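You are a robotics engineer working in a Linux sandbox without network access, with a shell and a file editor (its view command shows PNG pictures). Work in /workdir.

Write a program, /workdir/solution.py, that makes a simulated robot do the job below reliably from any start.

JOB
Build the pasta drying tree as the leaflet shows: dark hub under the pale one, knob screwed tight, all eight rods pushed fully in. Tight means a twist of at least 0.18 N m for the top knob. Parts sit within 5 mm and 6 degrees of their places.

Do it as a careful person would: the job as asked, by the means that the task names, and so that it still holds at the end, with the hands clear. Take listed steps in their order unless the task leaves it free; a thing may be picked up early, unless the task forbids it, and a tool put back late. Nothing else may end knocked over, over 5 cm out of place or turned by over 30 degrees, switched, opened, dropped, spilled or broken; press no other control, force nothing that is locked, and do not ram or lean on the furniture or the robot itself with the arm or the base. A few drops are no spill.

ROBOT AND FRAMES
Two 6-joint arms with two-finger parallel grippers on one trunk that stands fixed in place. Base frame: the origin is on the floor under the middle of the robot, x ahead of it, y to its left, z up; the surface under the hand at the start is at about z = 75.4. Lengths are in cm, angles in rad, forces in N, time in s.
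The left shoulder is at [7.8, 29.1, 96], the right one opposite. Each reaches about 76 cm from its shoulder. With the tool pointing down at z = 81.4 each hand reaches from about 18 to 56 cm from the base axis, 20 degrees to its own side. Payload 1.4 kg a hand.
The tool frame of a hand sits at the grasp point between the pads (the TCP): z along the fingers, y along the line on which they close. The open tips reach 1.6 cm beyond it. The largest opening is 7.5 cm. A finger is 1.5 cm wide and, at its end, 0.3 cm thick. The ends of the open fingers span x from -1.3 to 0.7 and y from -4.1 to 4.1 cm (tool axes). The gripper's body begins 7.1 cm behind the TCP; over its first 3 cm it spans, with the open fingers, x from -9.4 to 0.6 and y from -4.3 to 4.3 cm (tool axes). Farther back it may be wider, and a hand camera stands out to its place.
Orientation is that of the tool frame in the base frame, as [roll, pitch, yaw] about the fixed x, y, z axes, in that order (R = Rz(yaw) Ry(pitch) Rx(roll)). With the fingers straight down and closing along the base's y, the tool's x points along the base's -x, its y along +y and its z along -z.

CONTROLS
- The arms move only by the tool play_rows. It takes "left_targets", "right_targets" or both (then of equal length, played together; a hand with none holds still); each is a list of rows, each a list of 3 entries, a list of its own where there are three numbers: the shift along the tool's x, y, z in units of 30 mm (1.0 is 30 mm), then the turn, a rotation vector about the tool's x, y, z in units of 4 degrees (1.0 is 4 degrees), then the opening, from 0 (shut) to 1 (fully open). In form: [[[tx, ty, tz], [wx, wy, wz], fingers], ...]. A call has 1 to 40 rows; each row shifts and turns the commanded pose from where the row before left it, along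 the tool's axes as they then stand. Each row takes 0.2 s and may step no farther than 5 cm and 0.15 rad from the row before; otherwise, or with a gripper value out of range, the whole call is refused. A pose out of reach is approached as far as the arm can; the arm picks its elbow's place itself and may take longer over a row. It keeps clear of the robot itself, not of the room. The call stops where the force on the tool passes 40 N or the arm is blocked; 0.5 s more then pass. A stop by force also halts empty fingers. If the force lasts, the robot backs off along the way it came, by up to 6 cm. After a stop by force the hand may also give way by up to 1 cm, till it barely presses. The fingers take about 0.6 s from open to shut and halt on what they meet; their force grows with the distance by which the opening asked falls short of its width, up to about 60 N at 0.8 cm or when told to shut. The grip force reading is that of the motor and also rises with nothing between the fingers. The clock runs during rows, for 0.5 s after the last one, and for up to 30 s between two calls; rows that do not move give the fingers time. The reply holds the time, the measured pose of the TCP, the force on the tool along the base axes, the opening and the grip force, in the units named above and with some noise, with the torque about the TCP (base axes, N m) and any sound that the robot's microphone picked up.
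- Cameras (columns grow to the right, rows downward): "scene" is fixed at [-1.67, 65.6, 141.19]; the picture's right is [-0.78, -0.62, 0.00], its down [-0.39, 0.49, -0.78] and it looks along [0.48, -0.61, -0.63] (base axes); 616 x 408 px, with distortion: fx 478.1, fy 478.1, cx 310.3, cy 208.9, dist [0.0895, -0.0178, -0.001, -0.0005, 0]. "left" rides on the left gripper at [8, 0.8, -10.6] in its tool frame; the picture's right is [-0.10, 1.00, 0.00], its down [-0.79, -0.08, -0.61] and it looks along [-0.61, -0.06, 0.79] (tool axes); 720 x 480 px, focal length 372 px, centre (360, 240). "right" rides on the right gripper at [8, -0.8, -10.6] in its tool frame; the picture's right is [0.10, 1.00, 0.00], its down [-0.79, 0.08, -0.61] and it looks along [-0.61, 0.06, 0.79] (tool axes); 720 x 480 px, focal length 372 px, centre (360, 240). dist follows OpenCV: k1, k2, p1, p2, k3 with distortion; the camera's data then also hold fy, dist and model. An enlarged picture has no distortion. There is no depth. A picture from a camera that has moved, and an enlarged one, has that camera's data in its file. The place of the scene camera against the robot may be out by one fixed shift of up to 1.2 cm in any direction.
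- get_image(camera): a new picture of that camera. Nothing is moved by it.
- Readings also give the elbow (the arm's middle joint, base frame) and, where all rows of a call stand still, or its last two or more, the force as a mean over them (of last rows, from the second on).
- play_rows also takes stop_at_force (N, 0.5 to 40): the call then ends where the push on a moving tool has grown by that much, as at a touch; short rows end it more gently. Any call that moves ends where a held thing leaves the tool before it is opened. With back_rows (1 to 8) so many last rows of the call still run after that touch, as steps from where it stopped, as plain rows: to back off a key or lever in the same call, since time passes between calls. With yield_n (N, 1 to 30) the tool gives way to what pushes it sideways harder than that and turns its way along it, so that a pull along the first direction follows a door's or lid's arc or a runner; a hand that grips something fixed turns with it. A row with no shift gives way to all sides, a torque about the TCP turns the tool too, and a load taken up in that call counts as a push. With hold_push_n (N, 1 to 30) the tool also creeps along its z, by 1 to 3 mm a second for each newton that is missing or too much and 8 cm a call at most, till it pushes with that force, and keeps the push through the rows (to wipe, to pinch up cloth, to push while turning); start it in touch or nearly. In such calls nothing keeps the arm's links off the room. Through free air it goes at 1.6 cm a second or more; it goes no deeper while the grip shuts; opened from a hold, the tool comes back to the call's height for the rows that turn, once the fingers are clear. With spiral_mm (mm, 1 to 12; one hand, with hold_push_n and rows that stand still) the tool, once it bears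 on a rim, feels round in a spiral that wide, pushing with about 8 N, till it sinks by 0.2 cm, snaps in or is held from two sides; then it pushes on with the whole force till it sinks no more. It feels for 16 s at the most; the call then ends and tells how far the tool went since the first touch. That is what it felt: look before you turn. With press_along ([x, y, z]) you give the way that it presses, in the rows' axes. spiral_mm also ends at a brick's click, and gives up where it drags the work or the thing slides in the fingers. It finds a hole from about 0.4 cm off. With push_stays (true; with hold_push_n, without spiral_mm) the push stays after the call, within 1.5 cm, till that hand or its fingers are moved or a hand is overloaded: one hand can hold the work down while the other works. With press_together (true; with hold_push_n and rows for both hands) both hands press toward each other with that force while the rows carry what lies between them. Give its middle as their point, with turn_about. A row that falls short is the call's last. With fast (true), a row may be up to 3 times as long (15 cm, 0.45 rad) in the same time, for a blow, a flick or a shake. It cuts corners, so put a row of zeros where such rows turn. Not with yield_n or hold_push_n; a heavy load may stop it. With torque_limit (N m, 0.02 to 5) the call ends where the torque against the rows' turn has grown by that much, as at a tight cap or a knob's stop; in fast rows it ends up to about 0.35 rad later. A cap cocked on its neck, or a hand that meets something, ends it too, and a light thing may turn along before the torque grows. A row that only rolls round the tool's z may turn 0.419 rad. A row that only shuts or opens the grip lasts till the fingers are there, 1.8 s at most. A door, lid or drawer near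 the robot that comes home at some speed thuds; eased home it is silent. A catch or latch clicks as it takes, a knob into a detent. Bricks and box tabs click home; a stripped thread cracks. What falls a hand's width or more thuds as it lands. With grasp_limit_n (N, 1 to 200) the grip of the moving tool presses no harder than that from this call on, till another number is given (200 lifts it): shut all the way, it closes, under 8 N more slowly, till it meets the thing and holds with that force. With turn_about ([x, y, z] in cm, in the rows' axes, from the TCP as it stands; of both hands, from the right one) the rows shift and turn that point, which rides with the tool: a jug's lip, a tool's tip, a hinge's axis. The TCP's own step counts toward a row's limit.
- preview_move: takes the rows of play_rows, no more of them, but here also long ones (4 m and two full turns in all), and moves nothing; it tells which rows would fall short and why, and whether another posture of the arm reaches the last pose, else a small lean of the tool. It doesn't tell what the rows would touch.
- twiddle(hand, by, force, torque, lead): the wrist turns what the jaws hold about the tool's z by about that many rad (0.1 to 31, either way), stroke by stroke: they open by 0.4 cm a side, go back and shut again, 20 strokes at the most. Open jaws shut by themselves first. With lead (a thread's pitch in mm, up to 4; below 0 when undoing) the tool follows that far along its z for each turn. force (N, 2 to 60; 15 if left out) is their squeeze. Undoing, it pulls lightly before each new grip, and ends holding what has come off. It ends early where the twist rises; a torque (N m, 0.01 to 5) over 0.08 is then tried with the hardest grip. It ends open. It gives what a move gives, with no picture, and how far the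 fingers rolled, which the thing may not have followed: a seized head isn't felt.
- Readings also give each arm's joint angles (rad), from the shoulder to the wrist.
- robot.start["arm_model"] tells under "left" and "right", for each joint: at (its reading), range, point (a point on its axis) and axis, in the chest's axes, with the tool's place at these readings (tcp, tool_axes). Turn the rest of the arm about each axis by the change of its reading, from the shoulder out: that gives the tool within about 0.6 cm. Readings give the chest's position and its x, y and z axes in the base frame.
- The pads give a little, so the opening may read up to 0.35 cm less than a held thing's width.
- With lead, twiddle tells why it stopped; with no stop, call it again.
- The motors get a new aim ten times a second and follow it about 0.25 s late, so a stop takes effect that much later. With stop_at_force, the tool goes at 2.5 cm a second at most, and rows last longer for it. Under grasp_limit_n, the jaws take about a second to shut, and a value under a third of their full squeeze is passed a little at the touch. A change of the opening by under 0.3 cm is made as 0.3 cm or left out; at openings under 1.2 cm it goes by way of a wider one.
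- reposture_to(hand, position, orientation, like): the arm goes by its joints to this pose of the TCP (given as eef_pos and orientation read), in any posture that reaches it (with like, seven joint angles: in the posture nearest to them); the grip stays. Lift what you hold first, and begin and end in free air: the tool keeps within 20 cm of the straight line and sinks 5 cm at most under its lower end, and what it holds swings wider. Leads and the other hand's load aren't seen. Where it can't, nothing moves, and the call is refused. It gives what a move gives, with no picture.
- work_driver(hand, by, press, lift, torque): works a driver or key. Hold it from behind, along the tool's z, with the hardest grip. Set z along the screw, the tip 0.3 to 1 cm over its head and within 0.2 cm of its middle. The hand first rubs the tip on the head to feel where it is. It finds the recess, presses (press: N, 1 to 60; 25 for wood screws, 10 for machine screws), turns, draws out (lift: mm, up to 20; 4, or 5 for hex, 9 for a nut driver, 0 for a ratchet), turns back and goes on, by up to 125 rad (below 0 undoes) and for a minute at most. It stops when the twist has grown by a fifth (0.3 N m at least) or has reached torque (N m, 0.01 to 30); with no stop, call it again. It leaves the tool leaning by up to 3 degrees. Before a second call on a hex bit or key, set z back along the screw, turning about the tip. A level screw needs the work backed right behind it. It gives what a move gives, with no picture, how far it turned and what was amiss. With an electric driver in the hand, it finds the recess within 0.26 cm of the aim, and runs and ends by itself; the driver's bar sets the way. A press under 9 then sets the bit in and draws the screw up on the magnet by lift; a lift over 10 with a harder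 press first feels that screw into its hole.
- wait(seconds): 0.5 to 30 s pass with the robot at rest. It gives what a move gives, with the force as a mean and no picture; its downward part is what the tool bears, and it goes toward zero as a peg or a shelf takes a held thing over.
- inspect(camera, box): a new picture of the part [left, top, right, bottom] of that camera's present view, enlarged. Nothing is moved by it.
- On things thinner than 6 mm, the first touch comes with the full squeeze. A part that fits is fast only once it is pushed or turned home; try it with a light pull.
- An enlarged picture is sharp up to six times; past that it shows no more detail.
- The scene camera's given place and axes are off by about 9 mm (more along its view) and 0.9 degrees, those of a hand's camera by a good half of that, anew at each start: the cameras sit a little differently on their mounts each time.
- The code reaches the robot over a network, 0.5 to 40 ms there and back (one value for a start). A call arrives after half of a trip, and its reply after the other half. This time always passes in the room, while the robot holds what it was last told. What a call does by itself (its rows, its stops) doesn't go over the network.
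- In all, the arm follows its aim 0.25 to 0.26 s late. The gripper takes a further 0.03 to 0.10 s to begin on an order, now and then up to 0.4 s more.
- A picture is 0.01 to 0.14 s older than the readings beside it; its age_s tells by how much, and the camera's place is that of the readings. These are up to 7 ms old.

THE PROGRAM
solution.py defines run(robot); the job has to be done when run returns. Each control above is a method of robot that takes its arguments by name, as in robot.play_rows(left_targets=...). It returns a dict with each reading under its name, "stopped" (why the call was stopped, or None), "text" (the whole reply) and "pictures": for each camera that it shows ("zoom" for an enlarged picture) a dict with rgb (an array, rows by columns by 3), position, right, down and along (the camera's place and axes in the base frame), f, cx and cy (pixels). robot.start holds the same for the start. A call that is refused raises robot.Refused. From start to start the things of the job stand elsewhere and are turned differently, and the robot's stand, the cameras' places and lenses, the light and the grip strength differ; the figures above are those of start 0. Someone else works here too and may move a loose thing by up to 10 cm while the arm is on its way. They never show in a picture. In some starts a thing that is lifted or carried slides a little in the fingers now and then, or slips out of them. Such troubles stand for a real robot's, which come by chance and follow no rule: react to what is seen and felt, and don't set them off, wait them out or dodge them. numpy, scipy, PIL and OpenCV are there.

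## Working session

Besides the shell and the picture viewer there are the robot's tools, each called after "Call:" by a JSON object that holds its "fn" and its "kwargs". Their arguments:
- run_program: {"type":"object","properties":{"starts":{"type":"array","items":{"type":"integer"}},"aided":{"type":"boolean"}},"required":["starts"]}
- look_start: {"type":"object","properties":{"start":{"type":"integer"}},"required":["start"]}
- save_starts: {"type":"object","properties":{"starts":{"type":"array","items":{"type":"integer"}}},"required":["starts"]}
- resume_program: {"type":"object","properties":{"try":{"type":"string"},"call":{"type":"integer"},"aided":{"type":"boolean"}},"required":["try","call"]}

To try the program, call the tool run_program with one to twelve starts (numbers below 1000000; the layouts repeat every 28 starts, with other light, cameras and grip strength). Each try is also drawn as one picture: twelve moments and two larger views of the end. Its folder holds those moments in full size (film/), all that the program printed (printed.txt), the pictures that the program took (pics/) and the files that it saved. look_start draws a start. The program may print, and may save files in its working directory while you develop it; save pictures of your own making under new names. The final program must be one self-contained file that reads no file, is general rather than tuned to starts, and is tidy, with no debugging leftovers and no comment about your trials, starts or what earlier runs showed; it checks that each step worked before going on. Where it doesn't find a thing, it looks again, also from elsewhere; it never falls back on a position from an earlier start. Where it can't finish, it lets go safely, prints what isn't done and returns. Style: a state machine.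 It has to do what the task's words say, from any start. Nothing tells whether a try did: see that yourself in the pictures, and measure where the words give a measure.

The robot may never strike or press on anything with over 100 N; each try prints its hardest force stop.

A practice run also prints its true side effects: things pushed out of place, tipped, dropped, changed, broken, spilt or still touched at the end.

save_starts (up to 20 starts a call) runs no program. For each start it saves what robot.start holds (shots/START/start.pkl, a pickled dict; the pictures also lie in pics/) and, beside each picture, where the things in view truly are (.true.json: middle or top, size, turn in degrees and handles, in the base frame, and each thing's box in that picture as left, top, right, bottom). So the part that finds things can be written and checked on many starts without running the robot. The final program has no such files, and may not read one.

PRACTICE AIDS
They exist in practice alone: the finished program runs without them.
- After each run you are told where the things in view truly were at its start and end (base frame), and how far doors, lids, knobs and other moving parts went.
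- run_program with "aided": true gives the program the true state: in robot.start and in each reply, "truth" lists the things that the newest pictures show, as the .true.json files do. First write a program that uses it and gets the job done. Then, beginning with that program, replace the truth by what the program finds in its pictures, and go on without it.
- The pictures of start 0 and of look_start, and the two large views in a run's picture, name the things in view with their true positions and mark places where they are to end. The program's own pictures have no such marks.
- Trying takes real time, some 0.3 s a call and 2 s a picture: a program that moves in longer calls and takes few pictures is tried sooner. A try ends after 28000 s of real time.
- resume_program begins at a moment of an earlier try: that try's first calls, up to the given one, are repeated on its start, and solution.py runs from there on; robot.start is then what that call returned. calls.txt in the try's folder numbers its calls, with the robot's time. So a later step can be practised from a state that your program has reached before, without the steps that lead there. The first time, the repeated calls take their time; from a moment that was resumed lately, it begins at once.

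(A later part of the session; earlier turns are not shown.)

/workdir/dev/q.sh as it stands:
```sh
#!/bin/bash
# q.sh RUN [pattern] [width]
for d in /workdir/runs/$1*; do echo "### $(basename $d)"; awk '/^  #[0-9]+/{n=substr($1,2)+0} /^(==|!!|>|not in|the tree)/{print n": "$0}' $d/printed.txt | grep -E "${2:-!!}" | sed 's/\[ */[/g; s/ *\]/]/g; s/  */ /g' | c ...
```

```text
......................................................................................................................................................................................................................................................................................................................................................................................................................................................................................................................................................................................................................................................................................................................................................................................................................................................................................................................................................................................................................................................................................................................................................................................................................................................................................................................................................................................................................................................................................................................................................................................................................................................................................................................................................................................................................................................................................................................................................................................................................................................................................................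..........................................................................................................................................................................................................................................................................................................................................................................................
wall 3332 cpu 215 calls 793

start 111: the program ran to its end; ended at 1636 s after 877 calls; force stops 0; side effects: none; picture: runs/026_start111/film.png
truly, at the start (base frame, cm): square post middle [62.0, -24.0, 90.8], turned -90.0 degrees; dark hub middle [62.0, 31.0, 78.0], turned -90.0 degrees; drying rod middle [46.0, 29.5, 78.1], turned 0.0 degrees; drying rod middle [46.0, 33.7, 78.1], turned 0.0 degrees; drying rod middle [46.0, 37.9, 78.1], turned 0.0 degrees; drying rod middle [46.0, 42.1, 78.1], turned 0.0 degrees; pale hub middle [62.0, 40.5, 78.0], turned -90.0 degrees; drying rod middle [46.0, -13.5, 78.1], turned 0.0 degrees; drying rod middle [46.0, -17.7, 78.1], turned 0.0 degrees; drying rod middle [46.0, -21.9, 78.1], turned 0.0 degrees; drying rod middle [46.0, -26.1, 78.1], turned 0.0 degrees; top knob middle [70.4, -12.6, 77.0], turned -86.0 degrees; blue work board middle [52.0, 8.0, 77.5], turned -90.0 degrees; marble base middle [53.0, 8.0, 78.9], turned -90.0 degrees
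truly, at the end (base frame, cm): square post middle [53.0, 8.0, 92.0], turned -90.0 degrees; dark hub middle [53.0, 7.9, 100.7], turned -90.0 degrees; drying rod middle [52.8, 17.0, 100.4], turned -89.0 degrees; drying rod middle [43.9, 8.0, 100.4], turned -1.0 degrees; drying rod middle [59.3, 14.4, 103.5], turned 46.0 degrees; drying rod middle [46.6, 14.3, 103.5], turned -45.0 degrees; pale hub middle [53.0, 7.9, 103.5], turned -45.0 degrees; drying rod middle [62.0, 7.7, 100.6], turned -2.0 degrees; drying rod middle [53.1, -1.1, 100.4], turned 91.0 degrees; drying rod middle [59.2, 1.4, 103.3], turned -47.0 degrees; drying rod middle [46.6, 1.5, 103.6], turned 45.0 degrees; top knob middle [53.0, 8.0, 106.5], turned -73.0 degrees; marble base middle [53.0, 8.0, 78.9], turned -90.0 degrees; blue work board middle [52.0, 8.0, 77.5], turned -90.0 degrees
p[ 27.07 -31.23 101.34] F[0.3 1.3 1.3] M[-0.02  0.02 -0.06] g2.86 0   
.................................................................................................................................................................................................................................................................................................................................................................................................................................................................................................................................................................................................................................................................................................................................................................................................................................................................................................................................................................................................................................................................................................................................................................................................................................................................................................................................................................................................................................................................................................................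...............................................................................................................................................................................................................................................................................................................................................................................................................................................................................................................................................................................................................................................................................................................................................................................................................................................................................................................................................................................
wall 3428 cpu 228 calls 877

start 57: the program ran to its end; ended at 1530 s after 822 calls; force stops 0; side effects: none; picture: runs/026_start57/film.png
truly, at the start (base frame, cm): square post middle [57.0, -29.0, 90.8], turned -90.0 degrees; dark hub middle [57.0, 26.0, 78.0], turned -90.0 degrees; drying rod middle [41.0, 24.5, 78.1], turned 0.0 degrees; drying rod middle [41.0, 28.7, 78.1], turned 0.0 degrees; drying rod middle [41.0, 32.9, 78.1], turned 0.0 degrees; drying rod middle [41.0, 37.1, 78.1], turned 0.0 degrees; pale hub middle [57.0, 35.5, 78.0], turned -90.0 degrees; drying rod middle [41.0, -18.5, 78.1], turned 0.0 degrees; drying rod middle [41.0, -22.7, 78.1], turned 0.0 degrees; drying rod middle [41.0, -26.9, 78.1], turned 0.0 degrees; drying rod middle [41.0, -31.1, 78.1], turned 0.0 degrees; top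 knob middle [56.1, -23.6, 78.2], turned -109.0 degrees; marble base middle [48.0, 3.0, 78.9], turned -90.0 degrees; blue work board middle [47.0, 3.0, 77.5], turned -90.0 degrees
truly, at the end (base frame, cm): square post middle [48.0, 3.0, 92.0], turned -90.0 degrees; dark hub middle [48.0, 3.0, 100.7], turned -90.0 degrees; drying rod middle [48.0, 12.0, 100.7], turned -90.0 degrees; drying rod middle [38.9, 3.1, 100.7], turned -1.0 degrees; drying rod middle [54.4, 9.4, 103.5], turned 46.0 degrees; drying rod middle [41.7, 9.4, 103.5], turned -46.0 degrees; pale hub middle [48.0, 3.0, 103.5], turned -135.0 degrees; drying rod middle [57.1, 3.0, 100.4], turned 1.0 degrees; drying rod middle [47.8, -6.1, 100.6], turned 89.0 degrees; drying rod middle [54.3, -3.6, 103.5], turned -46.0 degrees; drying rod middle [41.5, -3.4, 103.5], turned 44.0 degrees; top knob middle [48.0, 3.0, 106.5], turned -5.0 degrees; marble base middle [48.0, 3.0, 78.9], turned -90.0 degrees; blue work board middle [47.0, 3.0, 77.5], turned -90.0 degrees
p[ 26.3  -31.12 100.77] F[1.1 0.9 1.5] M[-0.01  0.04 -0.08] g2.86 0   
..............................................................................................................................................................................................................................................................................................................................................................................................................................................................................................................................................................................................................................................................................................................................................................................................................................................................................................................................................................................................................................................................................................................................................................................................................................................................................................................................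..................................................................................................................................................................................................................................................................................................................................................................................................................................................................................................................................................................................................................................................................................................................................................................................................................................................................................................................................................................................................................................................................................................................................................................
wall 3503 cpu 267 calls 822

start 62: the program ran to its end; ended at 1484 s after 797 calls; force stops 0; side effects: none; picture: runs/026_start62/film.png
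truly, at the start (base frame, cm): square post middle [57.0, -29.0, 90.8], turned -90.0 degrees; dark hub middle [57.0, 26.0, 78.0], turned -90.0 degrees; drying rod middle [41.0, 24.5, 78.1], turned 0.0 degrees; drying rod middle [41.0, 28.7, 78.1], turned 0.0 degrees; drying rod middle [41.0, 32.9, 78.1], turned 0.0 degrees; drying rod middle [41.0, 37.1, 78.1], turned 0.0 degrees; pale hub middle [57.0, 35.5, 78.0], turned -90.0 degrees; drying rod middle [41.0, -18.5, 78.1], turned 0.0 degrees; drying rod middle [41.0, -22.7, 78.1], turned 0.0 degrees; drying rod middle [41.0, -26.9, 78.1], turned 0.0 degrees; drying rod middle [41.0, -31.1, 78.1], turned 0.0 degrees; top knob middle [58.8, -23.1, 78.2], turned 61.0 degrees; marble base middle [48.0, 3.0, 78.9], turned -90.0 degrees; blue work board middle [47.0, 3.0, 77.5], turned -90.0 degrees
truly, at the end (base frame, cm): square post middle [48.0, 3.0, 92.0], turned -90.0 degrees; dark hub middle [48.0, 2.9, 100.7], turned -90.0 degrees; drying rod middle [48.0, 12.0, 100.6], turned 90.0 degrees; drying rod middle [38.9, 3.0, 100.7], turned -1.0 degrees; drying rod middle [54.3, 9.3, 103.4], turned 45.0 degrees; drying rod middle [41.6, 9.4, 103.5], turned -45.0 degrees; pale hub middle [48.0, 2.9, 103.5], turned -135.0 degrees; drying rod middle [57.0, 2.8, 100.6], turned -1.0 degrees; drying rod middle [47.9, -6.2, 100.4], turned 90.0 degrees; drying rod middle [54.3, -3.5, 103.4], turned -46.0 degrees; drying rod middle [41.5, -3.4, 103.5], turned 44.0 degrees; top knob middle [48.0, 3.0, 106.5], turned 22.0 degrees; marble base middle [48.0, 3.0, 78.9], turned -90.0 degrees; blue work board middle [47.0, 3.0, 77.5], turned -90.0 degrees
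p[ 26.75 -31.26 101.22] F[0.2 0.2 0.9] M[ 0.    0.   -0.03] g2.87 0   
.........................................................................................................................................................................................................................................................................................................................................................................................................................................................................................................................................................................................................................................................................................................................................................................................................................................................................................................................................................................................................................................................................................................................................................................................................................................................................................................................................................................................................................................................................................................................................................................................................................................................................................................................................................................................................................................................................................................................................................................................................................................................................................................................................................................................................................................................................................................................................................................................................................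.......................................................................
wall 3450 cpu 241 calls 797

start 78: the program ran to its end; ended at 1622 s after 885 calls; force stops 0; side effects: none; picture: runs/026_start78/film.png
truly, at the start (base frame, cm): square post middle [52.0, -34.0, 90.8], turned -90.0 degrees; dark hub middle [52.0, 21.0, 78.0], turned -90.0 degrees; drying rod middle [36.0, 19.5, 78.1], turned 0.0 degrees; drying rod middle [36.0, 23.7, 78.1], turned 0.0 degrees; drying rod middle [36.0, 27.9, 78.1], turned 0.0 degrees; drying rod middle [36.0, 32.1, 78.1], turned 0.0 degrees; pale hub middle [52.0, 30.5, 78.0], turned -90.0 degrees; drying rod middle [36.0, -23.5, 78.1], turned 0.0 degrees; drying rod middle [36.0, -27.7, 78.1], turned 0.0 degrees; drying rod middle [36.0, -31.9, 78.1], turned 0.0 degrees; drying rod middle [36.0, -36.1, 78.1], turned 0.0 degrees; top knob middle [56.6, -29.4, 78.2], turned 6.0 degrees; marble base middle [43.0, -2.0, 78.9], turned -90.0 degrees; blue work board middle [42.0, -2.0, 77.5], turned -90.0 degrees
truly, at the end (base frame, cm): square post middle [43.0, -2.0, 92.0], turned -90.0 degrees; dark hub middle [43.0, -2.0, 100.7], turned 0.0 degrees; drying rod middle [42.9, 7.1, 100.6], turned -89.0 degrees; drying rod middle [33.9, -1.8, 100.7], turned -1.0 degrees; drying rod middle [49.4, 4.4, 103.5], turned 45.0 degrees; drying rod middle [36.6, 4.4, 103.5], turned -45.0 degrees; pale hub middle [43.0, -2.0, 103.5], turned -135.0 degrees; drying rod middle [52.0, -2.1, 100.7], turned -1.0 degrees; drying rod middle [42.8, -11.1, 100.7], turned 89.0 degrees; drying rod middle [49.3, -8.5, 103.5], turned -46.0 degrees; drying rod middle [36.6, -8.4, 103.5], turned 45.0 degrees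; top knob middle [43.0, -2.0, 106.5], turned 40.0 degrees; marble base middle [43.0, -2.0, 78.9], turned -90.0 degrees; blue work board middle [42.0, -2.0, 77.5], turned -90.0 degrees
25.56 -31.14 100.84] F[-1.5  3.1 -2.1] M[-0.04 -0.02 -0.08] g2.86 0   
................................................................................................................................................................................................................................................................................................................................................................................................................................................................................................................................................................................................................................................................................................................................................................................................................................................................................................................................................................................................................................................................................................................................................................................................................................................................................................................................................................................................................................................................................................................................................................................................................................................................................................................................................................................................................................................................................................................................................................................................................................................................................................................................................................................................................................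................................................................................................................................................................................................................................................................
wall 3743 cpu 292 calls 885

start 71: the program ran to its end; ended at 1909 s after 1023 calls; force stops 0; side effects: none; picture: runs/026_start71/film.png
truly, at the start (base frame, cm): square post middle [52.0, -19.0, 90.8], turned -90.0 degrees; dark hub middle [52.0, 36.0, 78.0], turned -90.0 degrees; drying rod middle [36.0, 34.5, 78.1], turned 0.0 degrees; drying rod middle [36.0, 38.7, 78.1], turned 0.0 degrees; drying rod middle [36.0, 42.9, 78.1], turned 0.0 degrees; drying rod middle [36.0, 47.1, 78.1], turned 0.0 degrees; pale hub middle [52.0, 45.5, 78.0], turned -90.0 degrees; drying rod middle [36.0, -8.5, 78.1], turned 0.0 degrees; drying rod middle [36.0, -12.7, 78.1], turned 0.0 degrees; drying rod middle [36.0, -16.9, 78.1], turned 0.0 degrees; drying rod middle [36.0, -21.1, 78.1], turned 0.0 degrees; top knob middle [48.5, -14.1, 78.2], turned 129.0 degrees; marble base middle [43.0, 13.0, 78.9], turned -90.0 degrees; blue work board middle [42.0, 13.0, 77.5], turned -90.0 degrees
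truly, at the end (base frame, cm): square post middle [42.9, 12.9, 92.0], turned 0.0 degrees; dark hub middle [42.9, 12.9, 100.7], turned -90.0 degrees; drying rod middle [43.0, 22.0, 100.6], turned 90.0 degrees; drying rod middle [33.9, 13.1, 100.6], turned -1.0 degrees; drying rod middle [49.3, 19.4, 103.5], turned 45.0 degrees; drying rod middle [36.5, 19.3, 103.5], turned -45.0 degrees; pale hub middle [42.9, 12.9, 103.5], turned -135.0 degrees; drying rod middle [52.0, 12.8, 100.7], turned -1.0 degrees; drying rod middle [42.7, 3.9, 100.4], turned 88.0 degrees; drying rod middle [49.3, 6.5, 103.4], turned -45.0 degrees; drying rod middle [36.5, 6.5, 103.5], turned 45.0 degrees; top knob middle [42.9, 12.9, 106.5], turned 142.0 degrees
[ 25.86 -30.83 101.15] F[0.7 0.8 1.2] M[ 0.02 -0.01 -0.02] g2.89 0   
...........................................................................................................................................................................................................................................................................................................................................................................................................................................................................................................................................................................................................................................................................................................................................................................................................................................................................................................................................................................................................................................................................................................................................................................................................................................................................................................................................................................................................................................................................................................................................................................................................................................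.....................................................................................................................................................................................................................................................................................................................................................................................................................................................................................................................................................................................................................................................................................................................................................................................................................................................
wall 4614 cpu 395 calls 1023

start 77: the program ran to its end; ended at 1811 s after 929 calls; force stops 0; side effects: none; picture: runs/026_start77/film.png
truly, at the start (base frame, cm): square post middle [57.0, -19.0, 90.8], turned -90.0 degrees; dark hub middle [57.0, 36.0, 78.0], turned -90.0 degrees; drying rod middle [41.0, 34.5, 78.1], turned 0.0 degrees; drying rod middle [41.0, 38.7, 78.1], turned 0.0 degrees; drying rod middle [41.0, 42.9, 78.1], turned 0.0 degrees; drying rod middle [41.0, 47.1, 78.1], turned 0.0 degrees; pale hub middle [57.0, 45.5, 78.0], turned -90.0 degrees; drying rod middle [41.0, -8.5, 78.1], turned 0.0 degrees; drying rod middle [41.0, -12.7, 78.1], turned 0.0 degrees; drying rod middle [41.0, -16.9, 78.1], turned 0.0 degrees; drying rod middle [41.0, -21.1, 78.1], turned 0.0 degrees; top knob middle [62.9, -4.6, 78.2], turned -161.0 degrees; marble base middle [48.0, 13.0, 78.9], turned -90.0 degrees; blue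 work board middle [47.0, 13.0, 77.5], turned -90.0 degrees
truly, at the end (base frame, cm): square post middle [48.0, 13.0, 92.0], turned -90.0 degrees; dark hub middle [48.0, 13.0, 100.7], turned -91.0 degrees; drying rod middle [48.0, 22.1, 100.6], turned -90.0 degrees; drying rod middle [38.9, 13.2, 100.7], turned -1.0 degrees; drying rod middle [54.4, 19.4, 103.5], turned 45.0 degrees; drying rod middle [41.6, 19.5, 103.5], turned -46.0 degrees; pale hub middle [48.0, 13.0, 103.5], turned -135.0 degrees; drying rod middle [57.1, 12.7, 100.6], turned -2.0 degrees; drying rod middle [47.7, 4.0, 100.4], turned 88.0 degrees; drying rod middle [54.3, 6.5, 103.4], turned -46.0 degrees; drying rod middle [41.5, 6.7, 103.2], turned 44.0 degrees; top knob middle [48.0, 13.0, 106.5], turned -172.0 degrees; marble base middle [48.0, 13.0, 78.9], turned -90.0 degrees; blue work board middle [47.0, 13.0, 77.5], turned -90.0 degrees
27.72 -30.73 101.77] F[-1.1 -2.5  0.8] M[ 0.07 -0.09  0.07] g5.12 0   
............................................................................................................................................................................................................................................................................................................................................................................................................................................................................................................................................................................................................................................................................................................................................................................................................................................................................................................................................................................................................................................................................................................................................................................................................................................................................................................................................................................................................................................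....................................................................................................................................................................................................................................................................................................................................................................................................................................................................................................................................................................................................................................................................................................................................................................................................................................................................................................................................................................................................................................................
wall 3922 cpu 340 calls 929

start 76: the program ran to its end; ended at 1479 s after 788 calls; force stops 0; side effects: none; picture: runs/026_start76/film.png
truly, at the start (base frame, cm): square post middle [52.0, -24.0, 90.8], turned -90.0 degrees; dark hub middle [52.0, 31.0, 78.0], turned -90.0 degrees; drying rod middle [36.0, 29.5, 78.1], turned 0.0 degrees; drying rod middle [36.0, 33.7, 78.1], turned 0.0 degrees; drying rod middle [36.0, 37.9, 78.1], turned 0.0 degrees; drying rod middle [36.0, 42.1, 78.1], turned 0.0 degrees; pale hub middle [52.0, 40.5, 78.0], turned -90.0 degrees; drying rod middle [36.0, -13.5, 78.1], turned 0.0 degrees; drying rod middle [36.0, -17.7, 78.1], turned 0.0 degrees; drying rod middle [36.0, -21.9, 78.1], turned 0.0 degrees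; drying rod middle [36.0, -26.1, 78.1], turned 0.0 degrees; top knob middle [55.9, -14.5, 78.2], turned 57.0 degrees; marble base middle [43.0, 8.0, 78.9], turned -90.0 degrees; blue work board middle [42.0, 8.0, 77.5], turned -90.0 degrees
truly, at the end (base frame, cm): square post middle [43.0, 8.0, 92.0], turned 0.0 degrees; dark hub middle [43.0, 8.0, 100.7], turned -90.0 degrees; drying rod middle [42.8, 17.0, 100.4], turned 92.0 degrees; drying rod middle [33.9, 8.0, 100.4], turned 0.0 degrees; drying rod middle [49.4, 14.4, 103.4], turned 45.0 degrees; drying rod middle [36.6, 14.4, 103.5], turned -45.0 degrees; pale hub middle [43.0, 8.0, 103.5], turned -135.0 degrees; drying rod middle [52.0, 7.9, 100.6], turned -1.0 degrees; drying rod middle [42.9, -1.1, 100.7], turned 89.0 degrees; drying rod middle [49.3, 1.5, 103.5], turned -46.0 degrees; drying rod middle [36.6, 1.6, 103.5], turned 45.0 degrees; top knob middle [43.0, 8.0, 106.5], turned 122.0 degrees; marble base middle [43.0, 8.0, 78.9], turned -90.0 degrees; blue work board middle [42.0, 8.0, 77.5], turned -90.0 degrees
25.09 -31.07 100.23] F[-2.7  0.1 -3. ] M[ 0.02  0.02 -0.01] g2.89 0   
..................................................................................................................................................................................................................................................................................................................................................................................................................................................................................................................................................................................................................................................................................................................................................................................................................................................................................................................................................................................................................................................................................................................................................................................................................................................................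..............................................................................................................................................................................................................................................................................................................................................................................................................................................................................................................................................................................................................................................................................................................................................................................................................................................................................................................................................................................................................................................................................................................................................................................................................................
wall 3414 cpu 261 calls 788

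start 59: the program ran to its end; ended at 1562 s after 812 calls; force stops 0; side effects: none; picture: runs/026_start59/film.png
truly, at the start (base frame, cm): square post middle [52.0, -39.0, 90.8], turned -90.0 degrees; dark hub middle [52.0, 16.0, 78.0], turned -90.0 degrees; drying rod middle [36.0, 14.5, 78.1], turned 0.0 degrees; drying rod middle [36.0, 18.7, 78.1], turned 0.0 degrees; drying rod middle [36.0, 22.9, 78.1], turned 0.0 degrees; drying rod middle [36.0, 27.1, 78.1], turned 0.0 degrees; pale hub middle [52.0, 25.5, 78.0], turned -90.0 degrees; drying rod middle [36.0, -28.5, 78.1], turned 0.0 degrees; drying rod middle [36.0, -32.7, 78.1], turned 0.0 degrees; drying rod middle [36.0, -36.9, 78.1], turned 0.0 degrees; drying rod middle [36.0, -41.1, 78.1], turned 0.0 degrees; top knob middle [56.4, -27.3, 78.2], turned 175.0 degrees; marble base middle [43.0, -7.0, 78.9], turned -90.0 degrees; blue work board middle [42.0, -7.0, 77.5], turned -90.0 degrees
truly, at the end (base frame, cm): square post middle [43.0, -7.0, 92.0], turned -90.0 degrees; dark hub middle [43.0, -7.0, 100.7], turned 90.0 degrees; drying rod middle [42.8, 2.1, 100.4], turned -88.0 degrees; drying rod middle [33.9, -7.1, 100.4], turned 1.0 degrees; drying rod middle [49.4, -0.6, 103.5], turned 45.0 degrees; drying rod middle [36.6, -0.6, 103.5], turned -45.0 degrees; pale hub middle [43.0, -7.0, 103.5], turned -45.0 degrees; drying rod middle [52.1, -7.1, 100.7], turned -1.0 degrees; drying rod middle [43.0, -16.0, 100.7], turned -90.0 degrees; drying rod middle [49.4, -13.5, 103.5], turned -46.0 degrees; drying rod middle [36.5, -13.4, 103.2], turned 44.0 degrees; top knob middle [43.0, -7.0, 106.5], turned -157.0 degrees; marble base middle [43.0, -7.0, 78.9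], turned -90.0 degrees; blue work board middle [42.0, -7.0, 77.5], turned -90.0 degrees
p[ 26.85 -31.35 100.96] F[2.7 0.9 1.8] M[-0.01  0.02 -0.05] g5.07 0   
................................................................................................................................................................................................................................................................................................................................................................................................................................................................................................................................................................................................................................................................................................................................................................................................................................................................................................................................................................................................................................................................................................................................................................................................................................................................................................................................................................................................................................................................................................................................................................................................................................................................................................................................................................................................................................................................................................................................................................................................................................................................................................................................................................................................................................................................................................................................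................................................................................................................................................................
wall 3524 cpu 314 calls 812

start 69: the program ran to its end; ended at 1500 s after 809 calls; force stops 0; side effects: none; picture: runs/026_start69/film.png
truly, at the start (base frame, cm): square post middle [57.0, -29.0, 90.8], turned -90.0 degrees; dark hub middle [57.0, 26.0, 78.0], turned -90.0 degrees; drying rod middle [41.0, 24.5, 78.1], turned 0.0 degrees; drying rod middle [41.0, 28.7, 78.1], turned 0.0 degrees; drying rod middle [41.0, 32.9, 78.1], turned 0.0 degrees; drying rod middle [41.0, 37.1, 78.1], turned 0.0 degrees; pale hub middle [57.0, 35.5, 78.0], turned -90.0 degrees; drying rod middle [41.0, -18.5, 78.1], turned 0.0 degrees; drying rod middle [41.0, -22.7, 78.1], turned 0.0 degrees; drying rod middle [41.0, -26.9, 78.1], turned 0.0 degrees; drying rod middle [41.0, -31.1, 78.1], turned 0.0 degrees; marble base middle [48.0, 3.0, 78.9], turned -90.0 degrees; blue work board middle [47.0, 3.0, 77.5], turned -90.0 degrees
truly, at the end (base frame, cm): square post middle [48.0, 3.0, 92.0], turned -90.0 degrees; dark hub middle [48.0, 3.0, 100.7], turned -90.0 degrees; drying rod middle [48.3, 12.0, 100.4], turned -92.0 degrees; drying rod middle [38.9, 3.1, 100.7], turned -1.0 degrees; drying rod middle [54.4, 9.4, 103.5], turned 45.0 degrees; drying rod middle [41.6, 9.4, 103.5], turned -45.0 degrees; pale hub middle [48.0, 3.0, 103.5], turned -135.0 degrees; drying rod middle [57.0, 2.9, 100.6], turned -1.0 degrees; drying rod middle [47.8, -6.1, 100.4], turned 88.0 degrees; drying rod middle [54.2, -3.6, 103.4], turned -47.0 degrees; drying rod middle [41.5, -3.4,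 103.5], turned 44.0 degrees; top knob middle [48.0, 3.0, 106.5], turned 154.0 degrees; marble base middle [48.0, 3.0, 78.9], turned -90.0 degrees; blue work board middle [47.0, 3.0, 77.5], turned -90.0 degrees
p[ 27.53 -31.23 101.47] F[4.  0.1 5.1] M[ 0.02  0.11 -0.04] g2.88 0   
......................................................................................................................................................................................................................................................................................................................................................................................................................................................................................................................................................................................................................................................................................................................................................................................................................................................................................................................................................................................................................................................................................................................................................................................................................................................................................................................................................................................................................................................................................................................................................................................................................................................................................................................................................................................................................................................................................................................................................................................................................................................................................................................................................................................................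..........................................................................................................................................................................................................................................................................................
wall 3385 cpu 273 calls 809
```

```bash
cd /workdir; dev/q.sh 026 '!!' 130 | awk '{k=$0; sub(/^[0-9]+: /,"",k); if(k==p){c++} else {if(c)print "   x" c+1; c=0; print}; p=k}' | head -120
```

```text
### 026_start100
199: !! TROUBLE GRASP the fingers missed the knob
698: !! TROUBLE VERIFY the rod 3 stands 0.36 cm out of its seat
908: !! TROUBLE VERIFY the rod 8 stands 0.34 cm out of its seat
### 026_start108
77: !! TROUBLE LOCATE the base is nowhere to be seen
188: !! TROUBLE GRASP the pale hub is not where it was
296: !! TROUBLE LOCATE the knob is nowhere to be seen
   x18
949: !! TROUBLE GRASP no grip gets the knob to its place
988: !! TROUBLE LOCATE the knob is nowhere to be seen
### 026_start111
169: !! TROUBLE GRASP no grip gets the knob to its place
   x2
250: !! TROUBLE SCREW a place is out of the left arm's reach
### 026_start57
387: !! TROUBLE PRESENT the rod 5 could not be lined up
### 026_start59
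### 026_start62
### 026_start69
257: !! TROUBLE SCREW a place is out of the left arm's reach
### 026_start71
87: !! TROUBLE INSERT the dark hub sticks 5.5 cm short of its seat
645: !! TROUBLE INSERT the rod 3 does not go into its hole
   x3
### 026_start76
558: !! TROUBLE PRESENT the rod 3 has slid in the fingers
### 026_start77
53: !! TROUBLE LOCATE the base is nowhere to be seen
92: !! TROUBLE INSERT the post sticks 3.5 cm short of its seat
120: !! TROUBLE INSERT the post sticks 3.2 cm short of its seat
187: !! TROUBLE LOCATE the dark hub is nowhere to be seen
### 026_start78
136: !! TROUBLE REGRIP no grip gets the knob to its place
   x2
543: !! TROUBLE VERIFY the rod 6 is not in its seat
### 026_start95
4: !! TROUBLE SURVEY the board is not seen
```

```bash
cd /workdir && dev/q.sh 026_start108 'spot knob|!!|==' 110 | head -70
```

```text
### 026_start108
: == SURVEY None call 0 t0 wall 1
7: > spot knob True [43.93 -35.7 77.13] z[0.55 0.73 0.4]
15: > spot knob False 
17: > spot knob False 
18: > spot knob False 
19: > spot knob False 
21: > spot knob False 
23: > spot knob False 
25: > spot knob False 
27: > spot knob False 
29: > spot knob False 
31: > spot knob False 
33: > spot knob False 
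35: > spot knob False 
37: > spot knob False 
39: > spot knob False 
41: > spot knob False 
43: > spot knob False 
43: == LOCATE base call 43 t114 wall 326
77: !! TROUBLE LOCATE the base is nowhere to be seen
77: == RECOVER base call 77 t210 wall 512 T:post[67.0,-29.0,90.8]y-90t0 dark[67.0,26.0,78.0]y-90t0 pale[67.0,3
82: == LOCATE base call 82 t224 wall 530
86: == LOCATE post call 86 t232 wall 550
86: == GRASP post call 86 t232 wall 550
92: == PRESENT post call 92 t246 wall 571
106: == INSERT post call 106 t270 wall 629
123: == LOCATE dark hub call 123 t302 wall 710
126: == GRASP dark hub call 126 t306 wall 719
132: == PRESENT dark hub call 132 t318 wall 737
133: == REGRIP dark hub call 133 t318 wall 738
140: == LOCATE dark hub call 140 t330 wall 765
143: == GRASP dark hub call 143 t334 wall 779
149: == PRESENT dark hub call 149 t357 wall 811
160: == INSERT dark hub call 160 t385 wall 869
182: == LOCATE pale hub call 182 t422 wall 942
185: == GRASP pale hub call 185 t426 wall 950
188: !! TROUBLE GRASP the pale hub is not where it was
188: == RECOVER pale hub call 188 t432 wall 958 T:post[58.0,3.0,92.0]y-89t0 dark[58.0,3.0,100.7]y-89t0 pale[66
194: == LOCATE pale hub call 194 t441 wall 968
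198: == GRASP pale hub call 198 t449 wall 982
204: == PRESENT pale hub call 204 t460 wall 997
205: == REGRIP pale hub call 205 t460 wall 999
212: == LOCATE pale hub call 212 t475 wall 1029
215: == GRASP pale hub call 215 t480 wall 1042
222: == PRESENT pale hub call 222 t505 wall 1070
223: == REGRIP pale hub call 223 t505 wall 1073
230: == LOCATE pale hub call 230 t521 wall 1101
233: == GRASP pale hub call 233 t526 wall 1110
240: == PRESENT pale hub call 240 t550 wall 1138
249: == INSERT pale hub call 249 t567 wall 1177
266: == LOCATE knob call 266 t594 wall 1239
267: > spot knob False 
268: > spot knob True [45.29 -36.89 76.7] z[0.81 -0.59 -0.01]
270: > spot knob False 
272: > spot knob False 
274: > spot knob False 
276: > spot knob False 
278: > spot knob False 
280: > spot knob False 
282: > spot knob False 
284: > spot knob False 
286: > spot knob False 
288: > spot knob False 
290: > spot knob False 
292: > spot knob False 
294: > spot knob False 
296: > spot knob False 
296: !! TROUBLE LOCATE the knob is nowhere to be seen
296: == RECOVER knob call 296 t649 wall 1317 T:post[58.0,3.0,92.0]y-90t0 dark[58.0,3.0,100.7]y-90t0 pale[58.0,
```

```bash
cd /workdir && ls && wc -l src/*
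```

```text
__pycache__
build.sh
dev
pics
runs
shots
solution.py
src
src_024
src_025
src_old
start0
   194 src/a_geom.py
   289 src/b_shapes.py
   201 src/c_belief.py
   320 src/d_vision.py
    92 src/e_plan.py
   238 src/f_arm.py
   260 src/g_look.py
   209 src/h_grip.py
   113 src/i_fit.py
    80 src/j_knob.py
   115 src/k_rods.py
   215 src/l_job.py
  2326 total
```

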